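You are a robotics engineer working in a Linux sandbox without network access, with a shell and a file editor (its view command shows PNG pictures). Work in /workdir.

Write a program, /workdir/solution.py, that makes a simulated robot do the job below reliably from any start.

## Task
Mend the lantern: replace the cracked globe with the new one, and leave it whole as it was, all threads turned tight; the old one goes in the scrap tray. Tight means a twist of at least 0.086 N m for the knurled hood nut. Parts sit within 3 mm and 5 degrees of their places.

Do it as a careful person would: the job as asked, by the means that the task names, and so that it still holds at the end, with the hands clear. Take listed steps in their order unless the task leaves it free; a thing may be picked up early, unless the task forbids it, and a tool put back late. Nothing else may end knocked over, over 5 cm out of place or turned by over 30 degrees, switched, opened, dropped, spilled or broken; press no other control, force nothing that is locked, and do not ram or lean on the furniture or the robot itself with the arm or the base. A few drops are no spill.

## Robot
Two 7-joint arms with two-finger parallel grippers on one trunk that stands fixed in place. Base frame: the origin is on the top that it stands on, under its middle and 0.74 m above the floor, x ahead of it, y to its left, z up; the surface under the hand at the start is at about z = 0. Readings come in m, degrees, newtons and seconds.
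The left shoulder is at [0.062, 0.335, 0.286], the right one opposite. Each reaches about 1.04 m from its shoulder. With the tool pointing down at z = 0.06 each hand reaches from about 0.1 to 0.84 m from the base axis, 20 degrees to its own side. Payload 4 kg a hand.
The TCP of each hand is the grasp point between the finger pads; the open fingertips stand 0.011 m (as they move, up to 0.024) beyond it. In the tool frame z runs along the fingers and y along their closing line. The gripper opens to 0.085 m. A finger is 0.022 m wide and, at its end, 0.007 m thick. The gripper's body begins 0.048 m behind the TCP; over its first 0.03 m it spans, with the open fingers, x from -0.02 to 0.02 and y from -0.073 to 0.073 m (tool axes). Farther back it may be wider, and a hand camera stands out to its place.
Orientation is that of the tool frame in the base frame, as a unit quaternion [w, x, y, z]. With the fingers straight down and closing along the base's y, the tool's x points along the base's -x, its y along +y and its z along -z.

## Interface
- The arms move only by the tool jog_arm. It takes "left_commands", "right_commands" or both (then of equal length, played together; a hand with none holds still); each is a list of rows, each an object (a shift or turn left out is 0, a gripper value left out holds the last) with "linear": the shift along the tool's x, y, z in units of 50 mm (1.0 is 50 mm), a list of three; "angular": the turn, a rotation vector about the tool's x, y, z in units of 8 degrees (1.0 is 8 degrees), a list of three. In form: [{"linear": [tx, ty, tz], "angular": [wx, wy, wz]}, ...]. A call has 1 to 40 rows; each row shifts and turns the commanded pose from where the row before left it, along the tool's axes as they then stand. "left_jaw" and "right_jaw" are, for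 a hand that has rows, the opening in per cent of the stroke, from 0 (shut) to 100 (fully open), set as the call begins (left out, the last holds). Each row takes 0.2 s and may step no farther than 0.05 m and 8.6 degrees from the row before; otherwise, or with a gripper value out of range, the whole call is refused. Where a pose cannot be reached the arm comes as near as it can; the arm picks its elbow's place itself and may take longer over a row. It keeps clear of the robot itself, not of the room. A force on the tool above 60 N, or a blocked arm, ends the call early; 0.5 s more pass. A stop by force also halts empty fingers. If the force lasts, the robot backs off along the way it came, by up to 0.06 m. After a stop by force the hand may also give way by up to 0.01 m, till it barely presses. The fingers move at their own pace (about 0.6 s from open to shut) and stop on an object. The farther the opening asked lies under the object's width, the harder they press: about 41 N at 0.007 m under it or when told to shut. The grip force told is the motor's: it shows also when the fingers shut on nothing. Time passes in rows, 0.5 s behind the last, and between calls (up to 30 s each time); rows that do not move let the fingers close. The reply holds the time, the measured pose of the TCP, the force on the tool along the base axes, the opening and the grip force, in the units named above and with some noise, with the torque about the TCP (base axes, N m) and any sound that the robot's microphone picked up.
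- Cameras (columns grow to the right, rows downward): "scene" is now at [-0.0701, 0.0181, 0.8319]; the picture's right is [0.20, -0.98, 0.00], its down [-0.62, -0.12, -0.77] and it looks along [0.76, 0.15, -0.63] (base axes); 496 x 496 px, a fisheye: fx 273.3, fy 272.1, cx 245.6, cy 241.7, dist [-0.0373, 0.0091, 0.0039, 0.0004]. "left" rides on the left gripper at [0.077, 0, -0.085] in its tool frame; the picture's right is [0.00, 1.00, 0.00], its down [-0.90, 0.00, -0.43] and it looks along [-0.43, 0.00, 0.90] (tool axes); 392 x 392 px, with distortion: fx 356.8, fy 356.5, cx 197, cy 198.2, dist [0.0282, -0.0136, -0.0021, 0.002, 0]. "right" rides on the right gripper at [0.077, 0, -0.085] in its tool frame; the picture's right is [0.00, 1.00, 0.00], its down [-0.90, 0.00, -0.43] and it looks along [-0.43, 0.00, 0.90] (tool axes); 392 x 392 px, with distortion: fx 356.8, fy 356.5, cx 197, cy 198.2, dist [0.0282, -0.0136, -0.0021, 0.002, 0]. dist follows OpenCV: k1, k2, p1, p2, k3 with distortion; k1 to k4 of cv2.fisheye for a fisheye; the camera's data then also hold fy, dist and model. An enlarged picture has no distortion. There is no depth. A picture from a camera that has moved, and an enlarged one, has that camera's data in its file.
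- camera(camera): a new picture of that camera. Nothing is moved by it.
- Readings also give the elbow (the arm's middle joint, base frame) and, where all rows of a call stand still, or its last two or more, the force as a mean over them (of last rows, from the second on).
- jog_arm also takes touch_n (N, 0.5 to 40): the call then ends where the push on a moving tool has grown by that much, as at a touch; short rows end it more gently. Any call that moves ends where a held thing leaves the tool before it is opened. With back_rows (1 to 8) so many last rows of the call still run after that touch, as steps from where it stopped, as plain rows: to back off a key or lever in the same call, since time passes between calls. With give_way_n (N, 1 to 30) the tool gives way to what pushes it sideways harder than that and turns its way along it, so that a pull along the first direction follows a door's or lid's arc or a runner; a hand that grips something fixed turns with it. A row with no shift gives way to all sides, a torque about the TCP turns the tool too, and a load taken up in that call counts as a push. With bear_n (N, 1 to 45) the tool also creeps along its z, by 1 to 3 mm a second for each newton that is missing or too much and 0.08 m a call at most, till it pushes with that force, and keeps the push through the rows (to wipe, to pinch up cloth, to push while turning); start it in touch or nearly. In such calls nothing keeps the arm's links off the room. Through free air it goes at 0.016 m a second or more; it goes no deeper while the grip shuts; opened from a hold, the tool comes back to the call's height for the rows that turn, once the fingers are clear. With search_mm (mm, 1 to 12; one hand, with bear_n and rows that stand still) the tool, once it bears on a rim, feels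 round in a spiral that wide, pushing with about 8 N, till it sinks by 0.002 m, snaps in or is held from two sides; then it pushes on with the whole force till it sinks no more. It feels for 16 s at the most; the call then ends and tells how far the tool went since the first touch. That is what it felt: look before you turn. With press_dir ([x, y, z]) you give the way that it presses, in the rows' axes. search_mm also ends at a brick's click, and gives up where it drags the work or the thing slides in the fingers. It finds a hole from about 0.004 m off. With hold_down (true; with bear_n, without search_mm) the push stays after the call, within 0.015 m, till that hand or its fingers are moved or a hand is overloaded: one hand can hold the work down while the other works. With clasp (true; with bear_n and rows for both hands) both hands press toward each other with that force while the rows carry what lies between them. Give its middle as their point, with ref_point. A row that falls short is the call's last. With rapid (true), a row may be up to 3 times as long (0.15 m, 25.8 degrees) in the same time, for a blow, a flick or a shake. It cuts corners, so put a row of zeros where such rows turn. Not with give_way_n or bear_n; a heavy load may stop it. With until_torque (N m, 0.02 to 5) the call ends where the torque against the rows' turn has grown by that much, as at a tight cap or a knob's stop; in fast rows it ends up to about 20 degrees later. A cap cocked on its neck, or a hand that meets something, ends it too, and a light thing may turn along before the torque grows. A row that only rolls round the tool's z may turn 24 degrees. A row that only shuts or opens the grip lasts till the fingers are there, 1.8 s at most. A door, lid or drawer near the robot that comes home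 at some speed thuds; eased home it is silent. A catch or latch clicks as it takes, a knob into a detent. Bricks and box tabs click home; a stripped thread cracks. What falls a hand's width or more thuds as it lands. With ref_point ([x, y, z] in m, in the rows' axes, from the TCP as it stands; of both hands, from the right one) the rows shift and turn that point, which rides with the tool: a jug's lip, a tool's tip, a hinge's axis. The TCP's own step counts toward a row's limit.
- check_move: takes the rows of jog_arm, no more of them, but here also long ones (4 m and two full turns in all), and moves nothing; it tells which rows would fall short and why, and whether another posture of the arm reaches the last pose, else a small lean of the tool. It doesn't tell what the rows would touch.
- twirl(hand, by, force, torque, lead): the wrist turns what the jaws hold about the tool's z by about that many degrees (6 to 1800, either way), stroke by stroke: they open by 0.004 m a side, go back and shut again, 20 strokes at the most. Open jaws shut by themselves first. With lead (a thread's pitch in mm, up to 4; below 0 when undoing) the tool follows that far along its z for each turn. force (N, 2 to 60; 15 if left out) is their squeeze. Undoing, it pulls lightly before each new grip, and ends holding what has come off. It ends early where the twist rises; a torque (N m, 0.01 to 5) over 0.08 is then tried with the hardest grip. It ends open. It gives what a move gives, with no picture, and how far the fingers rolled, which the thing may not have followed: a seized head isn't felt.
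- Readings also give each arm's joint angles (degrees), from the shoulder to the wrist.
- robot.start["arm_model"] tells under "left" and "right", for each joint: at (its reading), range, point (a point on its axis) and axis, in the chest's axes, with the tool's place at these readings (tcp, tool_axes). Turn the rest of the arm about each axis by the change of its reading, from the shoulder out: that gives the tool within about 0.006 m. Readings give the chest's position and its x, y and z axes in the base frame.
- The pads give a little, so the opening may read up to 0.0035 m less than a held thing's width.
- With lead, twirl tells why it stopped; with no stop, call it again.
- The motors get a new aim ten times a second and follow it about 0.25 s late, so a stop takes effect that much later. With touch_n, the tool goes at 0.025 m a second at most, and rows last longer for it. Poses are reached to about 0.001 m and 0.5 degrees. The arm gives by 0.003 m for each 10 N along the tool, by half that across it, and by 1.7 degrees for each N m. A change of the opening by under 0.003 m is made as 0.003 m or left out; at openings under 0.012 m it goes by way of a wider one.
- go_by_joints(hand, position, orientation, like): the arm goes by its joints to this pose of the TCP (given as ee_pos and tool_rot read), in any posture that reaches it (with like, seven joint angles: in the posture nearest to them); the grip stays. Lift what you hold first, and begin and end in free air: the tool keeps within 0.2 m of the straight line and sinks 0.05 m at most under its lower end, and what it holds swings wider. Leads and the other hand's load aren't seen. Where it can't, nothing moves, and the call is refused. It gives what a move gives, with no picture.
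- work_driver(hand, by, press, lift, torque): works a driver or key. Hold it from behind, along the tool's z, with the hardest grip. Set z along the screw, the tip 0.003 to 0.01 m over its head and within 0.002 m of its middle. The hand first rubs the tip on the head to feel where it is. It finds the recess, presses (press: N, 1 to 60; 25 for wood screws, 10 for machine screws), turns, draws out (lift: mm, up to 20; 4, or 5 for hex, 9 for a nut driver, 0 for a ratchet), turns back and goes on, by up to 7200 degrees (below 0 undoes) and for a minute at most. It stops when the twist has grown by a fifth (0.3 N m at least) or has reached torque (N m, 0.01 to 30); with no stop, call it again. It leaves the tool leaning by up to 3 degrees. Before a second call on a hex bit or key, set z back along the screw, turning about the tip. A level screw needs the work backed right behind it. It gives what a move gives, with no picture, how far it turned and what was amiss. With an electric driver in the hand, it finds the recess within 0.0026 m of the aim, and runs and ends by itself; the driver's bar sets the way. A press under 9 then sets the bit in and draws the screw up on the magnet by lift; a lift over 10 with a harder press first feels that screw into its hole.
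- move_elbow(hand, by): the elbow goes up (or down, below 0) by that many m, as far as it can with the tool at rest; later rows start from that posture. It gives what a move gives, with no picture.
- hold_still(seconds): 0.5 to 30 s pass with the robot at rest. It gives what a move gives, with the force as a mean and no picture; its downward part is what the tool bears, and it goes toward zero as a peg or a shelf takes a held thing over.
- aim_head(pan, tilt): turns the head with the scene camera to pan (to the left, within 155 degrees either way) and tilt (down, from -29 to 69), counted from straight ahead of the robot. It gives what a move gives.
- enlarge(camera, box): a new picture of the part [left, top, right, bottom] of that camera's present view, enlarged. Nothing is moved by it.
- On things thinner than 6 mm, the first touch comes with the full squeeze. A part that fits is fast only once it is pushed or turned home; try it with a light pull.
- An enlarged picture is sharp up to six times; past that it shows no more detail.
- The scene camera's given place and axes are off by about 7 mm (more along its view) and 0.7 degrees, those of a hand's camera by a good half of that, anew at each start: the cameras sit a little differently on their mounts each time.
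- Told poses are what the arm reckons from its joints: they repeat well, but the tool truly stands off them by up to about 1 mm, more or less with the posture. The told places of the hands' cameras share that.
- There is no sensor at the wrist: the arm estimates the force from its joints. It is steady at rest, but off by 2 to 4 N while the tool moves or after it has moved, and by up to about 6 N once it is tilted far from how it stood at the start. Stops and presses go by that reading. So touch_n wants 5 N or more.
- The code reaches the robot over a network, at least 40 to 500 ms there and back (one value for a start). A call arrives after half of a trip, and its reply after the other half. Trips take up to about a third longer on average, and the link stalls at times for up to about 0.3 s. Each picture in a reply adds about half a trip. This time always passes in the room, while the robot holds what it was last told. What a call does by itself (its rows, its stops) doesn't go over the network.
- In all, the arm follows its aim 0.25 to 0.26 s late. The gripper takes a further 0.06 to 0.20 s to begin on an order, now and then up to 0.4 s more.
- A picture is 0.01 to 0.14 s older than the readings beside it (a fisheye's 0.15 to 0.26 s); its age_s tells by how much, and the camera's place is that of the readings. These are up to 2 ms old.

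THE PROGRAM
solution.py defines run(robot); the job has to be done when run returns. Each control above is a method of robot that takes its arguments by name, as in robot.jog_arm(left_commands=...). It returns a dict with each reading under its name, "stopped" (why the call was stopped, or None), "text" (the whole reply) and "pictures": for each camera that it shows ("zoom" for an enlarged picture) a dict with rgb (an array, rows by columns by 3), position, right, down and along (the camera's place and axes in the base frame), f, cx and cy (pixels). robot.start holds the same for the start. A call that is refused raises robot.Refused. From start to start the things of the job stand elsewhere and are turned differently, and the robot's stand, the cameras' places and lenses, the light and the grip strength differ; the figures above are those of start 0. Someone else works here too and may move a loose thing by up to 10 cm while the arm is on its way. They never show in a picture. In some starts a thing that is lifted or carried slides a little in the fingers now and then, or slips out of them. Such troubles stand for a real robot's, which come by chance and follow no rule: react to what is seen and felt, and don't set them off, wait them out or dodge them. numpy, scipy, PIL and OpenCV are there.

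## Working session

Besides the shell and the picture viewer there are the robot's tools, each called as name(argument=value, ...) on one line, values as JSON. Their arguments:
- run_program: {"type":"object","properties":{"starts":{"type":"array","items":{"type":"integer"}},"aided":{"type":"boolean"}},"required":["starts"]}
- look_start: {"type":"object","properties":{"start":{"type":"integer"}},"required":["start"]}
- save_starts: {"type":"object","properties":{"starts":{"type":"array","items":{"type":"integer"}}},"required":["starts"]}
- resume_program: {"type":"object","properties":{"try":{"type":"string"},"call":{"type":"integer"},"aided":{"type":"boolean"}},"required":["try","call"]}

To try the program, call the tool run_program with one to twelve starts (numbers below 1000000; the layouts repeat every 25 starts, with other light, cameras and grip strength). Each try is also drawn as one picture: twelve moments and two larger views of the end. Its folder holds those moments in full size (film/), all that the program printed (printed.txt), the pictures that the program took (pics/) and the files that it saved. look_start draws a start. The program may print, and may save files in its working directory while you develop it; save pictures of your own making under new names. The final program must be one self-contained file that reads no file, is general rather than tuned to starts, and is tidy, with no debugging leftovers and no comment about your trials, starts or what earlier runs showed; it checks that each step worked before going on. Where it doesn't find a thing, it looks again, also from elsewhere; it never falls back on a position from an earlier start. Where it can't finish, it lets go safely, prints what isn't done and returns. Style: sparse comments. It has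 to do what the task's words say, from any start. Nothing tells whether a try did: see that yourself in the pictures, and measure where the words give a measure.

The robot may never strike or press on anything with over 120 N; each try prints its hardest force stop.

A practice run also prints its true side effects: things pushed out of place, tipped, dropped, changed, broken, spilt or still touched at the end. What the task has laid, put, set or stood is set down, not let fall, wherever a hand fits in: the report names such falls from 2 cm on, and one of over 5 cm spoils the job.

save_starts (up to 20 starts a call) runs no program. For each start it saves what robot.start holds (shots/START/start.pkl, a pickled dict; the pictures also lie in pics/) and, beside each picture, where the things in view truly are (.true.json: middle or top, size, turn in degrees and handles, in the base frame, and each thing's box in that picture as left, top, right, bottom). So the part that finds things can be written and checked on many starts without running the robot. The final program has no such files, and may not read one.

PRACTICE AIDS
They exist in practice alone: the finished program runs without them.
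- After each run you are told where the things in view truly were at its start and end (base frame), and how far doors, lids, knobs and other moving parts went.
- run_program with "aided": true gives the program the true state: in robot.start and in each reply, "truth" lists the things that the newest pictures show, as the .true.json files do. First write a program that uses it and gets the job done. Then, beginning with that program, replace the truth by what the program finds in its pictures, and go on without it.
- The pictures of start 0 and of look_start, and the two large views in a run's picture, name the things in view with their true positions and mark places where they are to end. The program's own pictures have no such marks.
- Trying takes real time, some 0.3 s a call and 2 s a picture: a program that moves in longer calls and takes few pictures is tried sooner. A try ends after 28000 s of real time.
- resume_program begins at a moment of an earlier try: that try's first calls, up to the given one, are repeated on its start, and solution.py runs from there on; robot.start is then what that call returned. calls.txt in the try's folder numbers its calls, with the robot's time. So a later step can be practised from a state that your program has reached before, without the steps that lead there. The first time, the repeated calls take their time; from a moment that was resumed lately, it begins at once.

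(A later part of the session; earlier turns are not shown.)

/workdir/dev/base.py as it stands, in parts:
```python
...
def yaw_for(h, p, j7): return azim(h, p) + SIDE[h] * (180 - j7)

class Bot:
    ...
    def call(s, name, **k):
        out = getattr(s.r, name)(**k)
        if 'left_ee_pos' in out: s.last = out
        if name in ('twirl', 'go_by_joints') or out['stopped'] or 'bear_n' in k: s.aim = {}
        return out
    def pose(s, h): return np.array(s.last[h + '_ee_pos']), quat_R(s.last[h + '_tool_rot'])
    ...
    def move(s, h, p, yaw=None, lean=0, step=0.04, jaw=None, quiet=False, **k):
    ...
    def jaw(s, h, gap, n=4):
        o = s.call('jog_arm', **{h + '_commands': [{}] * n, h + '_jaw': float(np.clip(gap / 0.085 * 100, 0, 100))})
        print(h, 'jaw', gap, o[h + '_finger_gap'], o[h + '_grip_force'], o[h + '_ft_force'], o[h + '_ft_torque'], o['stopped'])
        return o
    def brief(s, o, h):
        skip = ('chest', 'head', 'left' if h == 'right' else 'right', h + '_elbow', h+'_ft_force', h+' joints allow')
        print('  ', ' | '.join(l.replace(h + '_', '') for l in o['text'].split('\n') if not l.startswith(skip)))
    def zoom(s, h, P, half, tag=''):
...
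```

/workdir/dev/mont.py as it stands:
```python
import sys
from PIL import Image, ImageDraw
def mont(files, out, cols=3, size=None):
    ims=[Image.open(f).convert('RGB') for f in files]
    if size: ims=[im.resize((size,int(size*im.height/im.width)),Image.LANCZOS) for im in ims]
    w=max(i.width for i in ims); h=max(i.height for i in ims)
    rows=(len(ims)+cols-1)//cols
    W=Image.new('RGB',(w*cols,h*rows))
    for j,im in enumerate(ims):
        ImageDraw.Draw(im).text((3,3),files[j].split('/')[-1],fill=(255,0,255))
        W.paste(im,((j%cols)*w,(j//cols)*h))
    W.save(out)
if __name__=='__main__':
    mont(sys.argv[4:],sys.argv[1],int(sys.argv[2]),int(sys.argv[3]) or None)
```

```bash
cd /workdir; cat > dev/v1.py <<'EOF'
import sys, pickle, numpy as np, cv2
sys.path.insert(0,'dev')
from geo import *
from PIL import Image
for grp,ss in enumerate([(1,2,5),(6,7,11),(12,18,20),(21,22,23)]):
    rows=[]
    for s in ss:
        d=pickle.load(open(f'runs/012_start{s}/survey.pkl','rb'))
        ims=[cv2.resize(p['rgb'],(380,380),interpolation=cv2.INTER_AREA) for p in d['pics']]
        cv2.putText(ims[0],str(s),(5,20),0,0.7,(255,0,255),2)
        rows.append(np.hstack(ims))
    Image.fromarray(np.vstack(rows)).save(f'pics/sv{grp}.png')
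EOF
python3 dev/v1.py
```

```text
(no output)
```

View /workdir/pics/sv0.png

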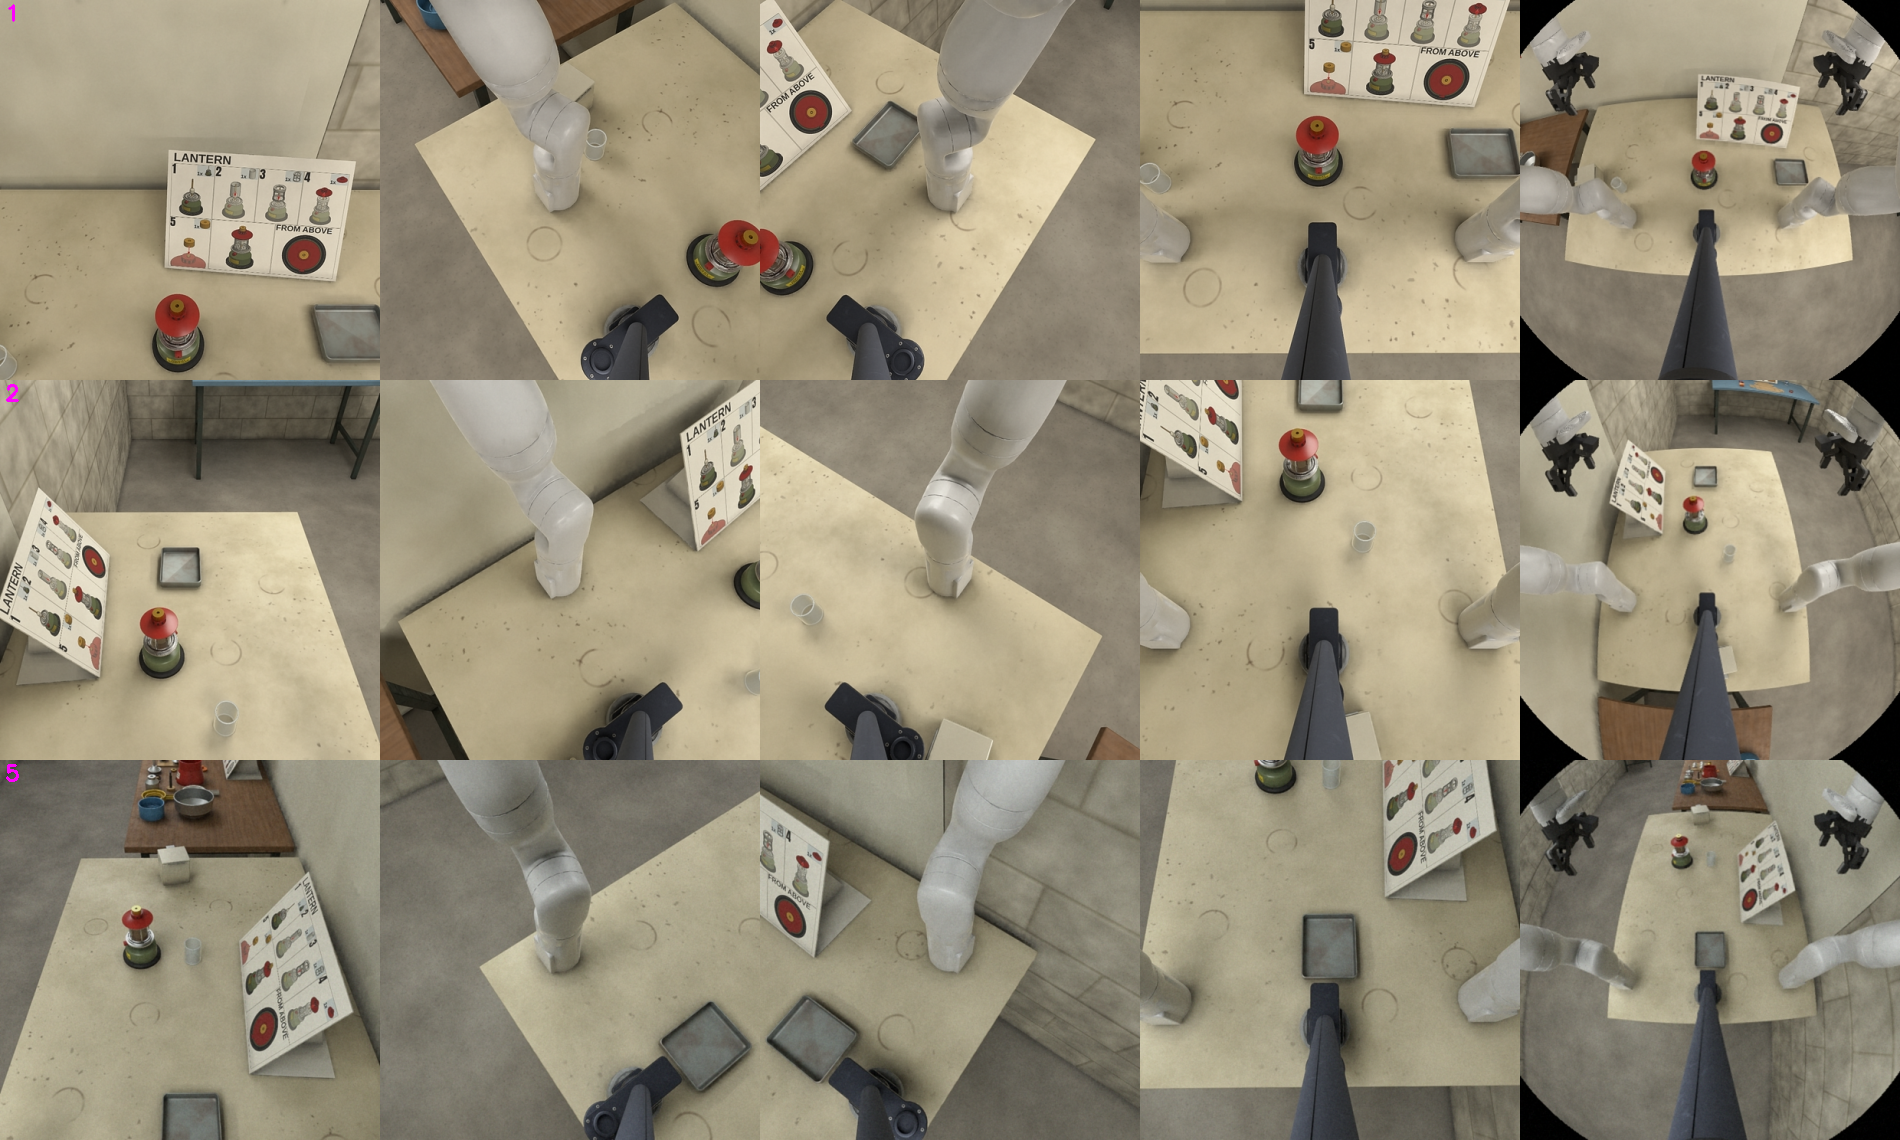

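View /workdir/pics/sv1.png

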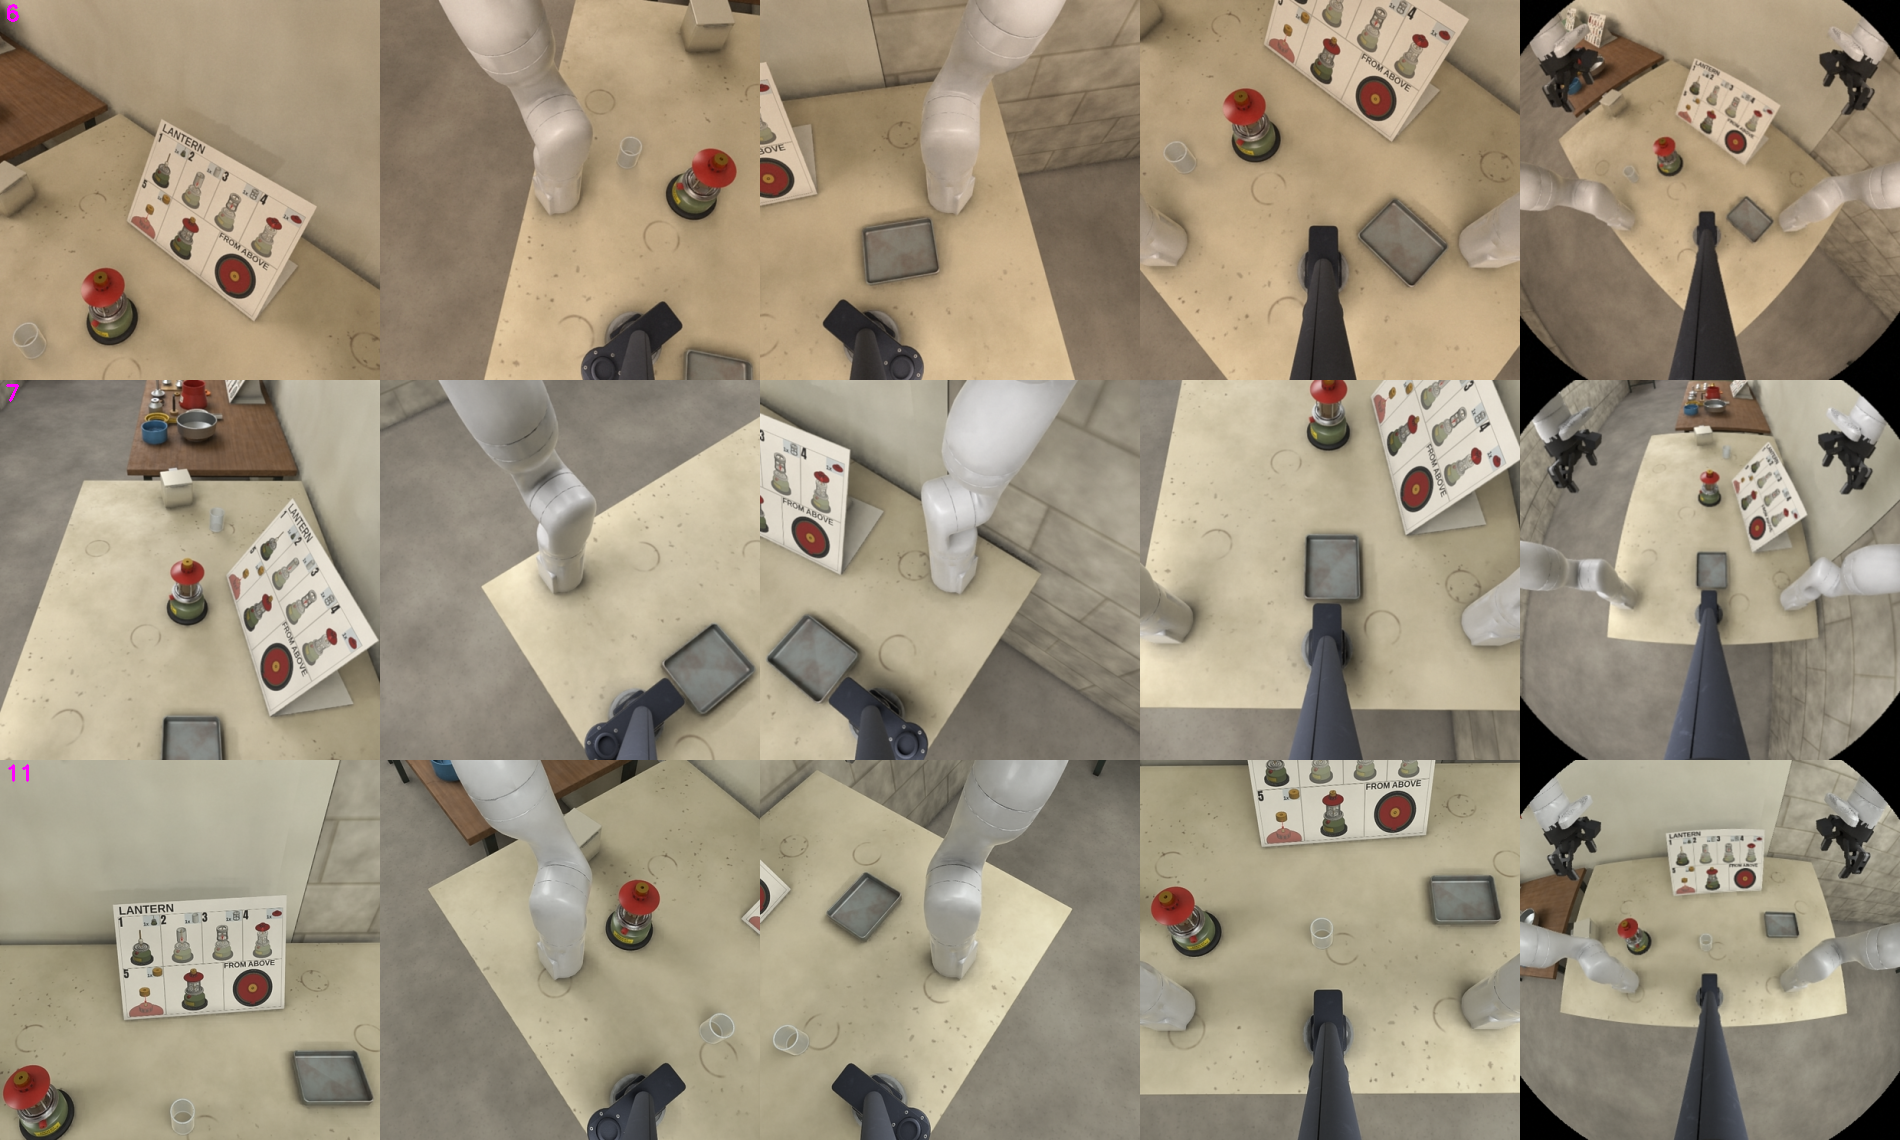

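View /workdir/pics/sv3.png

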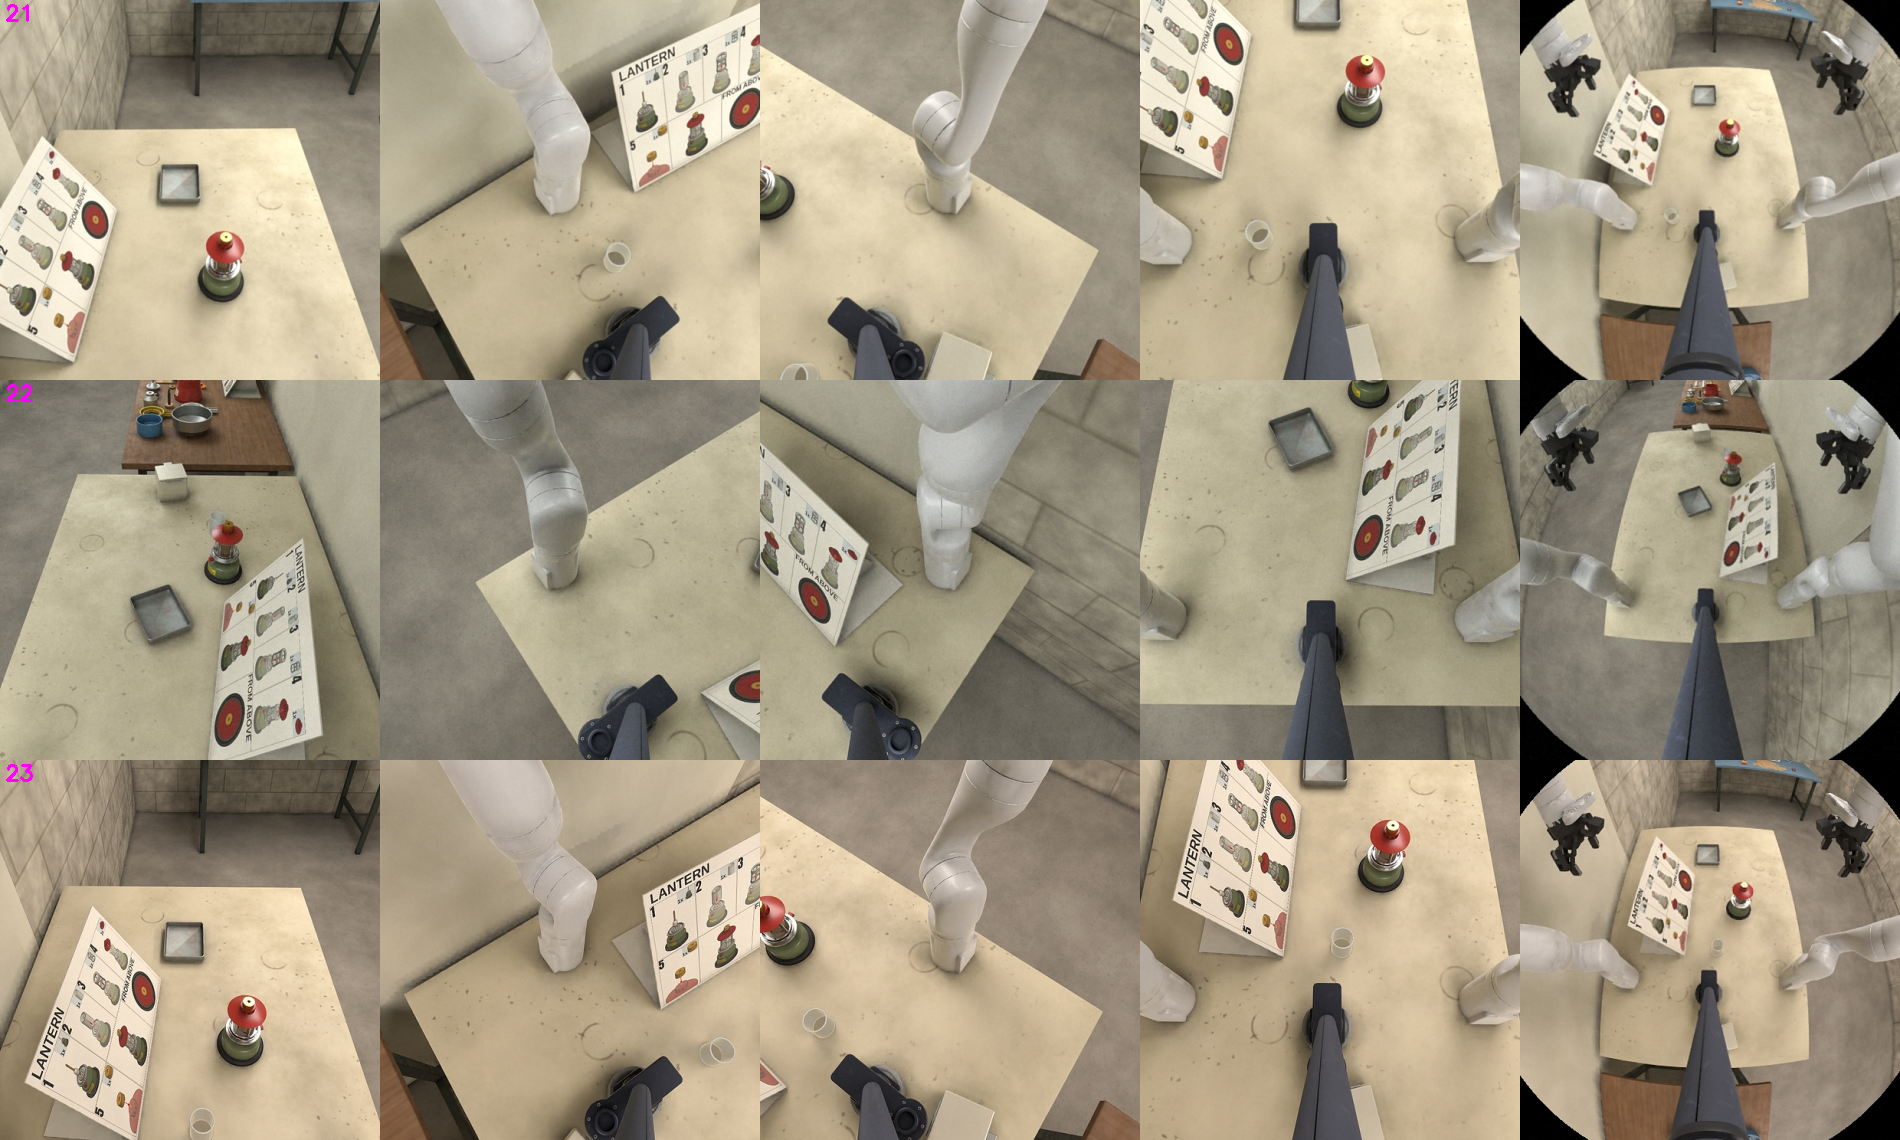

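```bash
cd /workdir; tail -25 runs/011_start0/printed.txt | cut -c1-260; tail -5 runs/011_start0/calls.txt | cut -c1-200
cat dev/base.py > solution.py; cat >> solution.py <<'EOF'

def run(robot):
    b = Bot(robot); h = 'left'
    b.call('aim_head', pan=15, tilt=55)
    def T(name, cam='scene'):
        o = b.call('camera', camera=cam)
        d = {t['name']: t for t in o['truth'] if 'centre' in t and 'size' in t}
        print('   T', '; '.join(f"{k.split()[0][:4]}{k.split()[-1]} {t['centre']} y{t.get('yaw')} t{t.get('tilt')}" for k, t in d.items() if 'tray' not in k))
        for k, t in d.items():
            if name in k: return np.array(t['centre'])
    L = T('burner')
    yaw = yaw_for(h, L, 110)
    for name, zg, gap, zseat, zlift in (('new globe', 0.064, 0.045, 0.076, 0.27), ('guard', 0.072, 0.053, 0.076, 0.275), ('hood', 0.040, 0.02, 0.142, 0.24), ('nut', 0.028, 0.015, 0.175, 0.24)):
        P = T(name)
        if P is None: P = T(name, 'left')
        b.move(h, [*b.pose(h)[0][:2], 0.28], yaw, quiet=True)
        b.move(h, [P[0], P[1], 0.28], yaw, jaw=100 if gap > 0.03 else 70, quiet=True)
        b.move(h, [P[0], P[1], zg + 0.06], yaw, quiet=True)
        P = T(name, 'left')
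        b.zoom(h, P, 0.06, name + ' table')
        b.move(h, [P[0], P[1], zg + 0.06], yaw, quiet=True)
        b.move(h, [P[0], P[1], zg], yaw, step=0.01)
        b.jaw(h, gap)
        b.move(h, [P[0], P[1], zlift], yaw, quiet=True)
        b.move(h, [L[0], L[1], zlift], yaw)
        Q = T(name, 'left')
        b.zoom(h, Q, 0.06, name + ' over')
        L = T('burner')
        p = b.aim[h][0] + [L[0] - Q[0], L[1] - Q[1], 0]
        b.move(h, p, yaw)
        b.move(h, [p[0], p[1], zg + zseat + 0.015], yaw, step=0.005, touch_n=6)
        T(name, 'left')
        o = b.move(h, [p[0], p[1], zg + zseat - 0.008], yaw, step=0.001, touch_n=6)
        b.brief(o, h)
        T(name, 'left')
        if name == 'nut': break
        b.jaw(h, gap + 0.025)
        b.move(h, [p[0], p[1], 0.27], yaw, step=0.02, quiet=True)
        T(name, 'left')
        b.zoom(h, [L[0], L[1], 0.13], 0.07, name + ' set')
EOF
```

```text
left mv [0.3  0.2  0.25] err [-0.4  0.  -0.4] [-0.04  0.16 -0.2 ]  [0.2, -0.7, -1.1] 0.0852 [11, 0, -16, 118, 0, 62, 33] []
left mv [0.404 0.038 0.22 ] err [-0.3  0.  -0.9] [ 0.02  0.26 -0.1 ]  [0.0, -0.6, -1.4] 0.0852 [27, 26, -20, 92, 9, 64, 12] []
left mv [0.404 0.038 0.14 ] err [-1.   0.3 -0.2] [ 0.02  0.26 -0.2 ]  [-0.5, -0.1, -1.8] 0.0852 [28, 32, -18, 99, 12, 51, 10] []
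left jaw 0.045 0.0508 23.8 [-0.2, 0.0, -0.8] [-0.12, -0.1, 0.0] None
   T burner [0.404, 0.038, 0.089] y-91.0 t0; globe [0.404, 0.037, 0.109] y-91.0 t0
left mv [0.404 0.038 0.26 ] err [-0.2  0.3  0.4] [ 0.02  0.26 -0.2 ]  [0.8, 0.3, -3.1] 0.0508 [26, 23, -20, 88, 8, 71, 13] []
   T burner [0.404, 0.038, 0.089] y-91.0 t0; globe [0.405, 0.038, 0.229] y-91.0 t0
left mv [ 0.36 -0.27  0.26] err [-2.3  0.1 -0.1] [ 0.12  0.2  -0.2 ]  [0.1, -0.8, -2.9] 0.0508 [62, 61, -16, 16, 14, 104, -5] []
left mv [ 0.36  -0.27   0.085] err [-1.4  0.5  0.3] [ 0.02  0.26 -0.1 ]  [-0.5, 0.4, -2.0] 0.0504 [58, 62, -16, 45, 14, 74, -9] []
left mv [ 0.36 -0.27  0.06] err [-1.6  0.1  9.4] [ 0.02  0.26 -0.2 ] stopped in row 10 (l [2.3, 1.1, 0.7] 0.0504 [58, 64, -15, 46, 14, 72, -9] []
   T globe [0.36, -0.271, 0.037] y-96.0 t0
left jaw 0.075 0.0756 0.1 [2.3, 0.9, 0.1] [-0.14, 0.19, 0.13] None
left mv [ 0.36 -0.27  0.16] err [-0.6  0.2 -0.2] [ 0.08 -0.31  0.1 ]  [-0.6, 1.2, -1.6] 0.0756 [59, 59, -15, 38, 14, 84, -8] []
   T globe [0.36, -0.271, 0.037] y-96.0 t0
left mv [ 0.36 -0.27  0.26] err [-0.5  0.6  0.3] [-0.08 -0.35 -0.06]  [1.1, 0.7, -1.2] 0.0756 [62, 60, -14, 17, 13, 103, -5] []
left mv [0.404 0.038 0.25 ] err [-0.5 -0.8  0.1] [-0.08 -0.35 -0.06]  [1.7, 1.0, -0.8] 0.0852 [28, 23, -18, 89, 8, 68, 14] []
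left mv [0.404 0.038 0.2  ] err [-0.6  0.1 -0.4] [ 0.14 -0.21  0.1 ]  [0.6, 1.7, -3.4] 0.0852 [29, 26, -17, 95, 9, 60, 12] []
left mv [0.404 0.038 0.25 ] err [-0.6 -0.3 -0.3] [-0.08 -0.35  0.1 ]  [-1.7, 1.1, -1.4] 0.0852 [28, 23, -18, 89, 8, 68, 14] []
left mv [0.413 0.283 0.25 ] err [-0.4  0.2 -0.5] [-0.23 -0.4   0.1 ]  [-0.6, -0.6, -0.5] 0.0852 [-2, 10, -10, 106, 2, 63, 51] []
left mv [0.413 0.283 0.14 ] err [-0.4 -0.2 -0.3] [-0.06 -0.1   0.1 ]  [0.1, -0.9, -0.7] 0.0852 [0, 20, -10, 118, 5, 42, 48] []
left mv [0.413 0.283 0.064] err [-0.6 -0.6 -0.7] [-0.02 -0.26 -0.  ]  [0.6, -0.8, -2.5] 0.0852 [2, 30, -7, 122, 8, 28, 45] []
left jaw 0.045 0.0451 0.1 [0.6, -0.8, -2.6] [0.03, 0.01, 0.2] None
left mv [0.413 0.283 0.26 ] err [-0.7 -0.1 -0.3] [-0.02 -0.26 -0.  ]  [0.9, -0.1, -2.8] 0.0451 [-2, 10, -12, 105, 2, 65, 51] []
left mv [0.404 0.038 0.26 ] err [-0.8  0.3 -0.7] [ 0.14 -0.21 -0.  ]  [1.1, 1.3, -3.0] 0.0451 [27, 23, -20, 88, 8, 70, 13] []
   T burner [0.404, 0.038, 0.089] y-91.0 t0; globe [0.51, 0.274, 0.033] y56.0 t0
108 301.4 s jog_arm
109 301.6 s enlarge
110 301.8 s camera
111 303.2 s aim_head
112 303.3 s camera
```

resume_program(try="runs/011_start0", call=112, aided=true)

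```text
start 0: the program ran to its end; ended at 417 s after 90 calls; force stops 0; side effects: gl nut is still touched; picture: runs/013_start0/film.png
truly, at the start (base frame, m): lantern burner middle [0.404, 0.038, 0.089], turned -91.0 degrees; new globe middle [0.413, 0.283, 0.033], turned 56.0 degrees; globe guard middle [0.404, 0.038, 0.11], turned -91.0 degrees; lantern hood middle [0.404, 0.038, 0.155], turned -91.0 degrees; knurled hood nut middle [0.404, 0.038, 0.175], turned -91.0 degrees; cracked globe middle [0.404, 0.038, 0.109], turned -91.0 degrees; scrap tray top [0.36, -0.27, 0.004], turned -90.0 degrees; scrap tray middle [0.36, -0.27, 0.013], turned -90.0 degrees
truly, at the end (base frame, m): lantern burner middle [0.404, 0.038, 0.089], turned -91.0 degrees; new globe middle [0.404, 0.037, 0.109], turned 56.0 degrees; globe guard middle [0.405, 0.037, 0.11], turned -82.0 degrees; lantern hood middle [0.404, 0.038, 0.155], turned -90.0 degrees; knurled hood nut middle [0.404, 0.038, 0.181], turned -128.0 degrees; cracked globe middle [0.36, -0.271, 0.037], turned -96.0 degrees; scrap tray top [0.36, -0.27, 0.004], turned -90.0 degrees; lantern leaflet middle [0.657, -0.129, 0.133], turned -98.0 degrees; scrap tray middle [0.36, -0.27, 0.013], turned -90.0 degrees
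truly, parts that move: starch caddy lid turns from 0 (shut) to 105 (open) degrees: -0 at the start, -0 to -0 on the way, -0 at the end
0; lanthood [0.405, 0.037, 0.155] y-90.0 t0; knurnut [0.401, 0.169, 0.007] y-127.0 t0; cracglobe [0.36, -0.271, 0.037] y-96.0 t0; lantleaflet [0.657, -0.129, 0.133] y-98.0 t0
left mv [0.401 0.169 0.028] err [-1.1  0.5 -0.2] [0.   0.   0.04]  [0.5, 2.3, -1.6] 0.06 [6, 40, -28, 119, 38, 30, 90] []
left jaw 0.015 0.0248 38.0 [1.1, 1.9, -1.6] [-0.43, 0.11, 0.0] None
left mv [0.404 0.038 0.24 ] err [-0.1  0.5 -0.2] [ 0.03 -0.11 -0.07]  [-1.7, -0.6, -2.5] 0.0248 [12, 29, -44, 90, 22, 70, 91] []
   T lantburner [0.404, 0.038, 0.089] y-91.0 t0; newglobe [0.404, 0.037, 0.109] y56.0 t0; globguard [0.405, 0.037, 0.11] y-82.0 t0; lanthood [0.405, 0.037, 0.155] y-90.0 t0; knurnut [0.405, 0.039, 0.215] y-128.0 t0; cracglobe [0.36, -0.271, 0.037] y-96.0 t0; lantleaflet [0.657, -0.129, 0.133] y-98.0 t0
   T lantburner [0.404, 0.038, 0.089] y-91.0 t0; newglobe [0.404, 0.037, 0.109] y56.0 t0; globguard [0.405, 0.037, 0.11] y-82.0 t0; lanthood [0.405, 0.037, 0.155] y-90.0 t0; knurnut [0.405, 0.039, 0.215] y-128.0 t0; cracglobe [0.36, -0.271, 0.037] y-96.0 t0; lantleaflet [0.657, -0.129, 0.133] y-98.0 t0
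left mv [0.403 0.037 0.24 ] err [-0.1  1.1 -0.6] [ 0.03 -0.11 -0.07]  [-2.4, -0.5, -2.2] 0.0248 [12, 29, -44, 90, 22, 70, 91] []
left mv [0.403 0.037 0.218] err [-0.2  0.4 -0.2] [ 0.03 -0.11  0.04]  [0.4, 0.2, -1.2] 0.0248 [12, 31, -44, 92, 23, 67, 90] []
   T lantburner [0.404, 0.038, 0.089] y-91.0 t0; newglobe [0.404, 0.037, 0.109] y56.0 t0; globguard [0.405, 0.037, 0.11] y-82.0 t0; lanthood [0.405, 0.037, 0.155] y-90.0 t0; knurnut [0.403, 0.037, 0.193] y-128.0 t0; cracglobe [0.36, -0.271, 0.037] y-96.0 t0; lantleaflet [0.657, -0.129, 0.133] y-98.0 t0
left mv [0.403 0.037 0.195] err [ 0.2  0.8 11.1] [ 0.03 -0.11  0.04] stopped in row 16 (l [0.9, 0.1, -1.8] 0.0248 [12, 31, -43, 93, 23, 65, 89] []
   time: 417.2 | ee_pos: [0.4032, 0.0378, 0.2061] | tool_rot: [0.001, -0.251, 0.968, 0.0] | ft_torque: [-0.05, 0.02, 0.13] | finger_gap: 0.0248 | grip_force: 37.5 | joint angles: [12.3, 31.3, -43.2, 93.3, 23.4, 64.7, 89.4] | stopped in row 16 (left hand): the force on the tool changed by as much as was asked; the commanded pose now lies on the row's line, as far along as the tool got
   T lantburner [0.404, 0.038, 0.089] y-91.0 t0; newglobe [0.404, 0.037, 0.109] y56.0 t0; globguard [0.405, 0.037, 0.11] y-82.0 t0; lanthood [0.404, 0.038, 0.155] y-90.0 t0; knurnut [0.404, 0.038, 0.181] y-128.0 t0; cracglobe [0.36, -0.271, 0.037] y-96.0 t0; lantleaflet [0.657, -0.129, 0.133] y-98.0 t0
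```

```bash
cd /workdir; sed -e 's/; cracglobe.*//' -e 's/lantburner/B/; s/newglobe/N/; s/globguard/G/; s/lanthood/H/; s/knurnut/K/' runs/013_start0/printed.txt | grep -v "time:" | cut -c1-190 | head -48
```

```text
   T B [0.404, 0.038, 0.089] y-91.0 t0; N [0.51, 0.274, 0.033] y56.0 t0; G [0.302, 0.199, 0.034] y-85.0 t0; H [0.271, 0.08, 0.014] y-90.0 t0; K [0.401, 0.169, 0.007] y-127.0 t0
   T B [0.404, 0.038, 0.089] y-91.0 t0; N [0.51, 0.274, 0.033] y56.0 t0; G [0.302, 0.199, 0.034] y-85.0 t0; H [0.271, 0.08, 0.014] y-90.0 t0; K [0.401, 0.169, 0.007] y-127.0 t0
   T B [0.404, 0.038, 0.089] y-91.0 t0; N [0.51, 0.274, 0.033] y56.0 t0; G [0.302, 0.199, 0.034] y-85.0 t0; H [0.271, 0.08, 0.014] y-90.0 t0; K [0.401, 0.169, 0.007] y-127.0 t0
left mv [0.51  0.274 0.064] err [ 0.5 -0.6  0.5] [ 0.08  0.14 -0.07]  [-1.2, 0.9, -2.1] 0.0852 [-12, 42, -29, 103, 28, 43, 119] []
left jaw 0.045 0.0504 23.9 [-1.5, 1.0, -1.8] [-0.21, -0.13, 0.1] None
left mv [0.404 0.038 0.27 ] err [0.5 0.3 0.6] [-0.22 -0.06  0.04]  [0.0, 1.7, 0.2] 0.0504 [13, 26, -41, 86, 18, 74, 95] []
   T B [0.404, 0.038, 0.089] y-91.0 t0; N [0.404, 0.038, 0.239] y56.0 t0; G [0.302, 0.199, 0.034] y-85.0 t0; H [0.271, 0.08, 0.014] y-90.0 t0; K [0.401, 0.169, 0.007] y-127.0 t0
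   T B [0.404, 0.038, 0.089] y-91.0 t0; N [0.405, 0.038, 0.239] y56.0 t0; G [0.302, 0.199, 0.034] y-85.0 t0; H [0.271, 0.08, 0.014] y-90.0 t0; K [0.401, 0.169, 0.007] y-127.0 t0
left mv [0.404 0.038 0.27 ] err [0.5 0.3 0.8] [-0.22 -0.06  0.04]  [0.0, 1.6, -0.1] 0.0504 [13, 26, -41, 86, 18, 74, 95] []
left mv [0.404 0.038 0.155] err [ 0.  -0.2 -0. ] [-0.22 -0.06  0.04]  [1.8, 0.2, -3.0] 0.0504 [16, 34, -37, 98, 24, 56, 90] []
   T B [0.404, 0.038, 0.089] y-91.0 t0; N [0.404, 0.038, 0.123] y56.0 t0; G [0.302, 0.199, 0.034] y-85.0 t0; H [0.271, 0.08, 0.014] y-90.0 t0; K [0.401, 0.169, 0.007] y-127.0 t0
left mv [0.404 0.038 0.132] err [ 0.  -0.5  8.5] [-0.03  0.11 -0.07] stopped in row 19 (l [-1.3, 0.8, -1.5] 0.0504 [16, 35, -36, 99, 25, 54, 88] []
   T B [0.404, 0.038, 0.089] y-91.0 t0; N [0.404, 0.037, 0.109] y56.0 t0; G [0.302, 0.199, 0.034] y-85.0 t0; H [0.271, 0.08, 0.014] y-90.0 t0; K [0.401, 0.169, 0.007] y-127.0 t0
left jaw 0.07 0.0708 0.1 [-1.2, 0.7, -1.7] [-0.33, -0.23, 0.08] None
   T B [0.404, 0.038, 0.089] y-91.0 t0; N [0.404, 0.037, 0.109] y56.0 t0; G [0.302, 0.199, 0.034] y-85.0 t0; H [0.271, 0.08, 0.014] y-90.0 t0; K [0.401, 0.169, 0.007] y-127.0 t0
   T B [0.404, 0.038, 0.089] y-91.0 t0; N [0.404, 0.037, 0.109] y56.0 t0; G [0.302, 0.199, 0.034] y-85.0 t0; H [0.271, 0.08, 0.014] y-90.0 t0; K [0.401, 0.169, 0.007] y-127.0 t0
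   T B [0.404, 0.038, 0.089] y-91.0 t0; N [0.404, 0.037, 0.109] y56.0 t0; G [0.302, 0.199, 0.034] y-85.0 t0; H [0.271, 0.08, 0.014] y-90.0 t0; K [0.401, 0.169, 0.007] y-127.0 t0
left mv [0.302 0.199 0.072] err [-0.2  0.8 -0.2] [-0.03  0.11 -0.07]  [0.9, -0.9, -2.1] 0.0852 [7, 26, -28, 136, 29, 24, 93] []
left jaw 0.053 0.0604 39.8 [0.7, -0.5, -2.1] [-0.05, 0.08, 0.04] None
left mv [0.404 0.038 0.275] err [-0.8  1.3  0. ] [-0.03  0.11 -0.07]  [0.4, 1.4, -3.0] 0.0604 [12, 27, -44, 85, 19, 75, 94] []
   T B [0.404, 0.038, 0.089] y-91.0 t0; N [0.404, 0.037, 0.109] y56.0 t0; G [0.403, 0.039, 0.238] y-85.0 t0; H [0.271, 0.08, 0.014] y-90.0 t0; K [0.401, 0.169, 0.007] y-127.0 t0
   T B [0.404, 0.038, 0.089] y-91.0 t0; N [0.404, 0.037, 0.109] y56.0 t0; G [0.403, 0.039, 0.237] y-85.0 t0; H [0.271, 0.08, 0.014] y-90.0 t0; K [0.401, 0.169, 0.007] y-127.0 t0
left mv [0.405 0.037 0.275] err [ 0.   0.5 -0.6] [-0.03  0.11 -0.07]  [-1.3, 1.8, -3.3] 0.0604 [12, 27, -44, 85, 19, 75, 94] []
left mv [0.405 0.037 0.163] err [-0.5  0.4 -1.5] [ 0.08  0.14 -0.07]  [0.8, 1.4, -1.8] 0.0604 [14, 34, -40, 97, 25, 58, 88] []
   T B [0.404, 0.038, 0.089] y-91.0 t0; N [0.404, 0.037, 0.109] y56.0 t0; G [0.404, 0.037, 0.124] y-85.0 t0; H [0.271, 0.08, 0.014] y-90.0 t0; K [0.401, 0.169, 0.007] y-127.0 t0
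left mv [0.405 0.037 0.14 ] err [0.  0.4 7.8] [-0.03  0.11 -0.07] stopped in row 19 (l [-0.2, -0.5, -2.3] 0.06 [15, 36, -39, 98, 26, 56, 87] []
   T B [0.404, 0.038, 0.089] y-91.0 t0; N [0.404, 0.037, 0.109] y56.0 t0; G [0.405, 0.037, 0.11] y-82.0 t0; H [0.271, 0.08, 0.014] y-90.0 t0; K [0.401, 0.169, 0.007] y-127.0 t0
left jaw 0.078 0.0785 0.1 [-0.2, -0.8, -2.7] [0.02, -0.08, 0.15] None
   T B [0.404, 0.038, 0.089] y-91.0 t0; N [0.404, 0.037, 0.109] y56.0 t0; G [0.405, 0.037, 0.11] y-82.0 t0; H [0.271, 0.08, 0.014] y-90.0 t0; K [0.401, 0.169, 0.007] y-127.0 t0
   T B [0.404, 0.038, 0.089] y-91.0 t0; N [0.404, 0.037, 0.109] y56.0 t0; G [0.405, 0.037, 0.11] y-82.0 t0; H [0.271, 0.08, 0.014] y-90.0 t0; K [0.401, 0.169, 0.007] y-127.0 t0
   T B [0.404, 0.038, 0.089] y-91.0 t0; N [0.404, 0.037, 0.109] y56.0 t0; G [0.405, 0.037, 0.11] y-82.0 t0; H [0.271, 0.08, 0.014] y-90.0 t0; K [0.401, 0.169, 0.007] y-127.0 t0
left mv [0.271 0.08  0.04 ] err [-0.9 -0.3 -0.2] [ 0.03 -0.11 -0.07]  [1.3, -0.4, -2.7] 0.0592 [30, 35, -28, 128, 39, 25, 62] []
left jaw 0.02 0.0331 41.2 [1.5, -0.7, -2.2] [0.03, 0.29, 0.13] None
left mv [0.404 0.038 0.24 ] err [-0.8  0.  -0.6] [ 0.03 -0.11 -0.07]  [0.9, 1.1, -1.7] 0.0331 [12, 29, -44, 90, 21, 70, 91] []
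   T B [0.404, 0.038, 0.089] y-91.0 t0; N [0.404, 0.037, 0.109] y56.0 t0; G [0.405, 0.037, 0.11] y-82.0 t0; H [0.404, 0.039, 0.213] y-90.0 t0; K [0.401, 0.169, 0.007] y-127.0 t0
   T B [0.404, 0.038, 0.089] y-91.0 t0; N [0.404, 0.037, 0.109] y56.0 t0; G [0.405, 0.037, 0.11] y-82.0 t0; H [0.404, 0.039, 0.214] y-90.0 t0; K [0.401, 0.169, 0.007] y-127.0 t0
left mv [0.404 0.037 0.24 ] err [-0.3  0.3  0.2] [-0.08 -0.14 -0.07]  [-0.5, 0.1, -3.0] 0.0331 [12, 29, -44, 90, 21, 70, 91] []
left mv [0.404 0.037 0.197] err [-0.6  0.3 -0.1] [ 0.03 -0.11 -0.07]  [1.1, 0.8, -1.9] 0.0331 [13, 32, -43, 94, 24, 63, 89] []
   T B [0.404, 0.038, 0.089] y-91.0 t0; N [0.404, 0.037, 0.109] y56.0 t0; G [0.405, 0.037, 0.11] y-82.0 t0; H [0.404, 0.038, 0.171] y-90.0 t0; K [0.401, 0.169, 0.007] y-127.0 t0
left mv [0.404 0.037 0.174] err [-0.3  0.1  7.5] [ 0.03 -0.11 -0.07] stopped in row 19 (l [0.8, 0.2, -0.2] 0.0331 [13, 33, -42, 96, 25, 61, 88] []
   T B [0.404, 0.038, 0.089] y-91.0 t0; N [0.404, 0.037, 0.109] y56.0 t0; G [0.405, 0.037, 0.11] y-82.0 t0; H [0.405, 0.037, 0.155] y-90.0 t0; K [0.401, 0.169, 0.007] y-127.0 t0
left jaw 0.045 0.0449 0.2 [0.8, 0.0, -0.6] [-0.14, 0.05, 0.13] None
   T B [0.404, 0.038, 0.089] y-91.0 t0; N [0.404, 0.037, 0.109] y56.0 t0; G [0.405, 0.037, 0.11] y-82.0 t0; H [0.405, 0.037, 0.155] y-90.0 t0; K [0.401, 0.169, 0.007] y-127.0 t0
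   T B [0.404, 0.038, 0.089] y-91.0 t0; N [0.404, 0.037, 0.109] y56.0 t0; G [0.405, 0.037, 0.11] y-82.0 t0; H [0.405, 0.037, 0.155] y-90.0 t0; K [0.401, 0.169, 0.007] y-127.0 t0
   T B [0.404, 0.038, 0.089] y-91.0 t0; N [0.404, 0.037, 0.109] y56.0 t0; G [0.405, 0.037, 0.11] y-82.0 t0; H [0.405, 0.037, 0.155] y-90.0 t0; K [0.401, 0.169, 0.007] y-127.0 t0
left mv [0.401 0.169 0.028] err [-1.1  0.5 -0.2] [0.   0.   0.04]  [0.5, 2.3, -1.6] 0.06 [6, 40, -28, 119, 38, 30, 90] []
left jaw 0.015 0.0248 38.0 [1.1, 1.9, -1.6] [-0.43, 0.11, 0.0] None
left mv [0.404 0.038 0.24 ] err [-0.1  0.5 -0.2] [ 0.03 -0.11 -0.07]  [-1.7, -0.6, -2.5] 0.0248 [12, 29, -44, 90, 22, 70, 91] []
```

```bash
cd /workdir; tail -2 runs/013_start0/calls.txt; cp runs/013_start0/shots.pkl dev/shots013.pkl
cat dev/base.py > solution.py; cat >> solution.py <<'EOF'

def run(robot):
    b = Bot(robot); h = 'left'
    def T(name='nut', cam='left'):
        o = b.call('camera', camera=cam)
        d = {t['name']: t for t in o['truth'] if 'centre' in t and 'size' in t}
        print('   T', '; '.join(f"{k.split()[-1]} {t['centre']} y{t.get('yaw')} t{t.get('tilt')}" for k, t in d.items() if 'nut' in k or 'burner' in k))
        for k, t in d.items():
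            if name in k: return np.array(t['centre'])
    L = np.array([0.404, 0.038, 0])
    p = b.pose(h)[0]
    b.move(h, [p[0], p[1], 0.225], quiet=True)
    yaw = yaw_for(h, L, -110)
    b.move(h, [p[0], p[1], 0.225], yaw)
    Q = T()
    p = b.aim[h][0] + [L[0] - Q[0], L[1] - Q[1], 0]
    b.move(h, [p[0], p[1], 0.212], yaw, quiet=True)
    b.move(h, [p[0], p[1], 0.195], yaw, step=0.001, touch_n=5)
    T()
    for i in range(12):
        o = b.call('twirl', hand=h, by=220, force=20, lead=1.25)
        print(o['time'], o['left_ee_pos'], o['left_ft_force'], o['left_ft_torque'], o['left_finger_gap'], o['left_joint angles'][6], o['text'].split('\n')[-1][:250])
        T()
        if o['stopped']: break
        z = b.pose(h)[0][2]
        b.move(h, [p[0], p[1], z], yaw, quiet=True)
EOF
```

```text
201 417.2 s jog_arm
202 417.3 s camera
```

resume_program(try="runs/013_start0", call=202, aided=true)

```text
start 0: the program ran to its end; ended at 464 s after 14 calls; force stops 0; side effects: none; picture: runs/014_start0/film.png
truly, at the start (base frame, m): lantern burner middle [0.404, 0.038, 0.089], turned -91.0 degrees; new globe middle [0.413, 0.283, 0.033], turned 56.0 degrees; globe guard middle [0.404, 0.038, 0.11], turned -91.0 degrees; lantern hood middle [0.404, 0.038, 0.155], turned -91.0 degrees; knurled hood nut middle [0.404, 0.038, 0.175], turned -91.0 degrees; cracked globe middle [0.404, 0.038, 0.109], turned -91.0 degrees; scrap tray top [0.36, -0.27, 0.004], turned -90.0 degrees; scrap tray middle [0.36, -0.27, 0.013], turned -90.0 degrees
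truly, at the end (base frame, m): lantern burner middle [0.405, 0.036, 0.089], turned -91.0 degrees; new globe middle [0.404, 0.036, 0.109], turned 48.0 degrees; globe guard middle [0.404, 0.036, 0.11], turned -84.0 degrees; lantern hood middle [0.405, 0.036, 0.155], turned -84.0 degrees; cracked globe middle [0.36, -0.271, 0.037], turned -96.0 degrees; scrap tray top [0.36, -0.27, 0.004], turned -90.0 degrees; lantern leaflet middle [0.657, -0.129, 0.133], turned -98.0 degrees; scrap tray middle [0.36, -0.27, 0.013], turned -90.0 degrees
left mv [0.4029 0.0379 0.225 ] err [ 0.3 -1.   1.3] [0.12 0.22 0.04]  [1.1, 0.4, -3.6] 0.0248 [46, 24, 8, 92, -4, 65, -106] []
   T burner [0.405, 0.036, 0.089] y-91.0 t0; nut [0.404, 0.037, 0.205] y92.0 t0
left mv [0.4029 0.0389 0.195 ] err [ 0.4 -0.6 10. ] [ 0.12  0.22 -0.06] stopped in row 11 (l [0.7, 1.3, -0.8] 0.0248 [46, 25, 8, 94, -4, 61, -106] []
   T burner [0.405, 0.036, 0.089] y-91.0 t0; nut [0.404, 0.039, 0.184] y92.0 t0
437.0 [0.4033, 0.0393, 0.2041] [0.4, -0.5, -1.4] [-0.08, -0.01, 0.04] 0.0379 89.6 strokes: 2
   T burner [0.405, 0.036, 0.089] y-91.0 t0; nut [0.398, 0.049, 0.181] y-144.0 t90
454.5 [0.4135, 0.0408, 0.208] [4.3, -0.8, 0.5] [-0.45, 0.12, 0.05] 0.0221 91.7 strokes: 2
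   T burner [0.405, 0.036, 0.089] y-91.0 t0; nut [0.416, 0.036, 0.183] y42.0 t53
464.2 [0.4014, 0.0406, 0.2057] [1.2, -0.6, -4.1] [-0.03, 0.11, -0.02] 0.0 -104.7 stopped: the jaws are shut, and hold nothing
   T burner [0.405, 0.036, 0.089] y-91.0 t0
```

```bash
cd /workdir; ls runs/014_start0 runs/014_start0/pics runs/014_start0/film; tail -16 runs/014_start0/calls.txt
```

```text
runs/014_start0:
calls.txt
film
film.png
pics
printed.txt
solution.py

runs/014_start0/film:
00_303s.png
01_320s.png
02_320s.png
03_337s.png
04_360s.png
05_380s.png
06_380s.png
07_402s.png
08_423s.png
09_454s.png
10_454s.png
11_464s.png

runs/014_start0/pics:
234_left.json
234_left.png
238_left.json
238_left.png
241_left.json
241_left.png
243_left.json
243_left.png
247_left.json
247_left.png
250_left.json
250_left.png
201 414.8 s jog_arm
202 415.0 s camera
203 415.9 s jog_arm
204 423.0 s jog_arm
205 423.1 s camera
206 424.0 s jog_arm
207 426.8 s jog_arm
208 426.9 s camera
209 437.0 s twirl
210 437.1 s camera
211 444.2 s jog_arm
212 454.5 s twirl
213 454.6 s camera
214 461.8 s jog_arm
215 464.2 s twirl
216 464.3 s camera
```

```bash
cd /workdir; ls runs/013_start0/pics | tail -4; python3 dev/mont.py pics/m.png 4 392 $(ls runs/013_start0/pics/*left.png | tail -1) runs/014_start0/pics/234_left.png runs/014_start0/pics/238_left.png runs/014_start0/pics/241_left.png; diff <(cut -d' ' -f2- runs/013_start0/calls.txt) <(cut -d' ' -f2- runs/014_start0/calls.txt) | head -8
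```

```text
226_left.json
226_left.png
228_left.json
228_left.png
132,136c132,136
< 335.4 s jog_arm
< 335.6 s camera
< 337.5 s jog_arm
< 339.6 s jog_arm
< 339.7 s camera
---
> 335.2 s jog_arm
```

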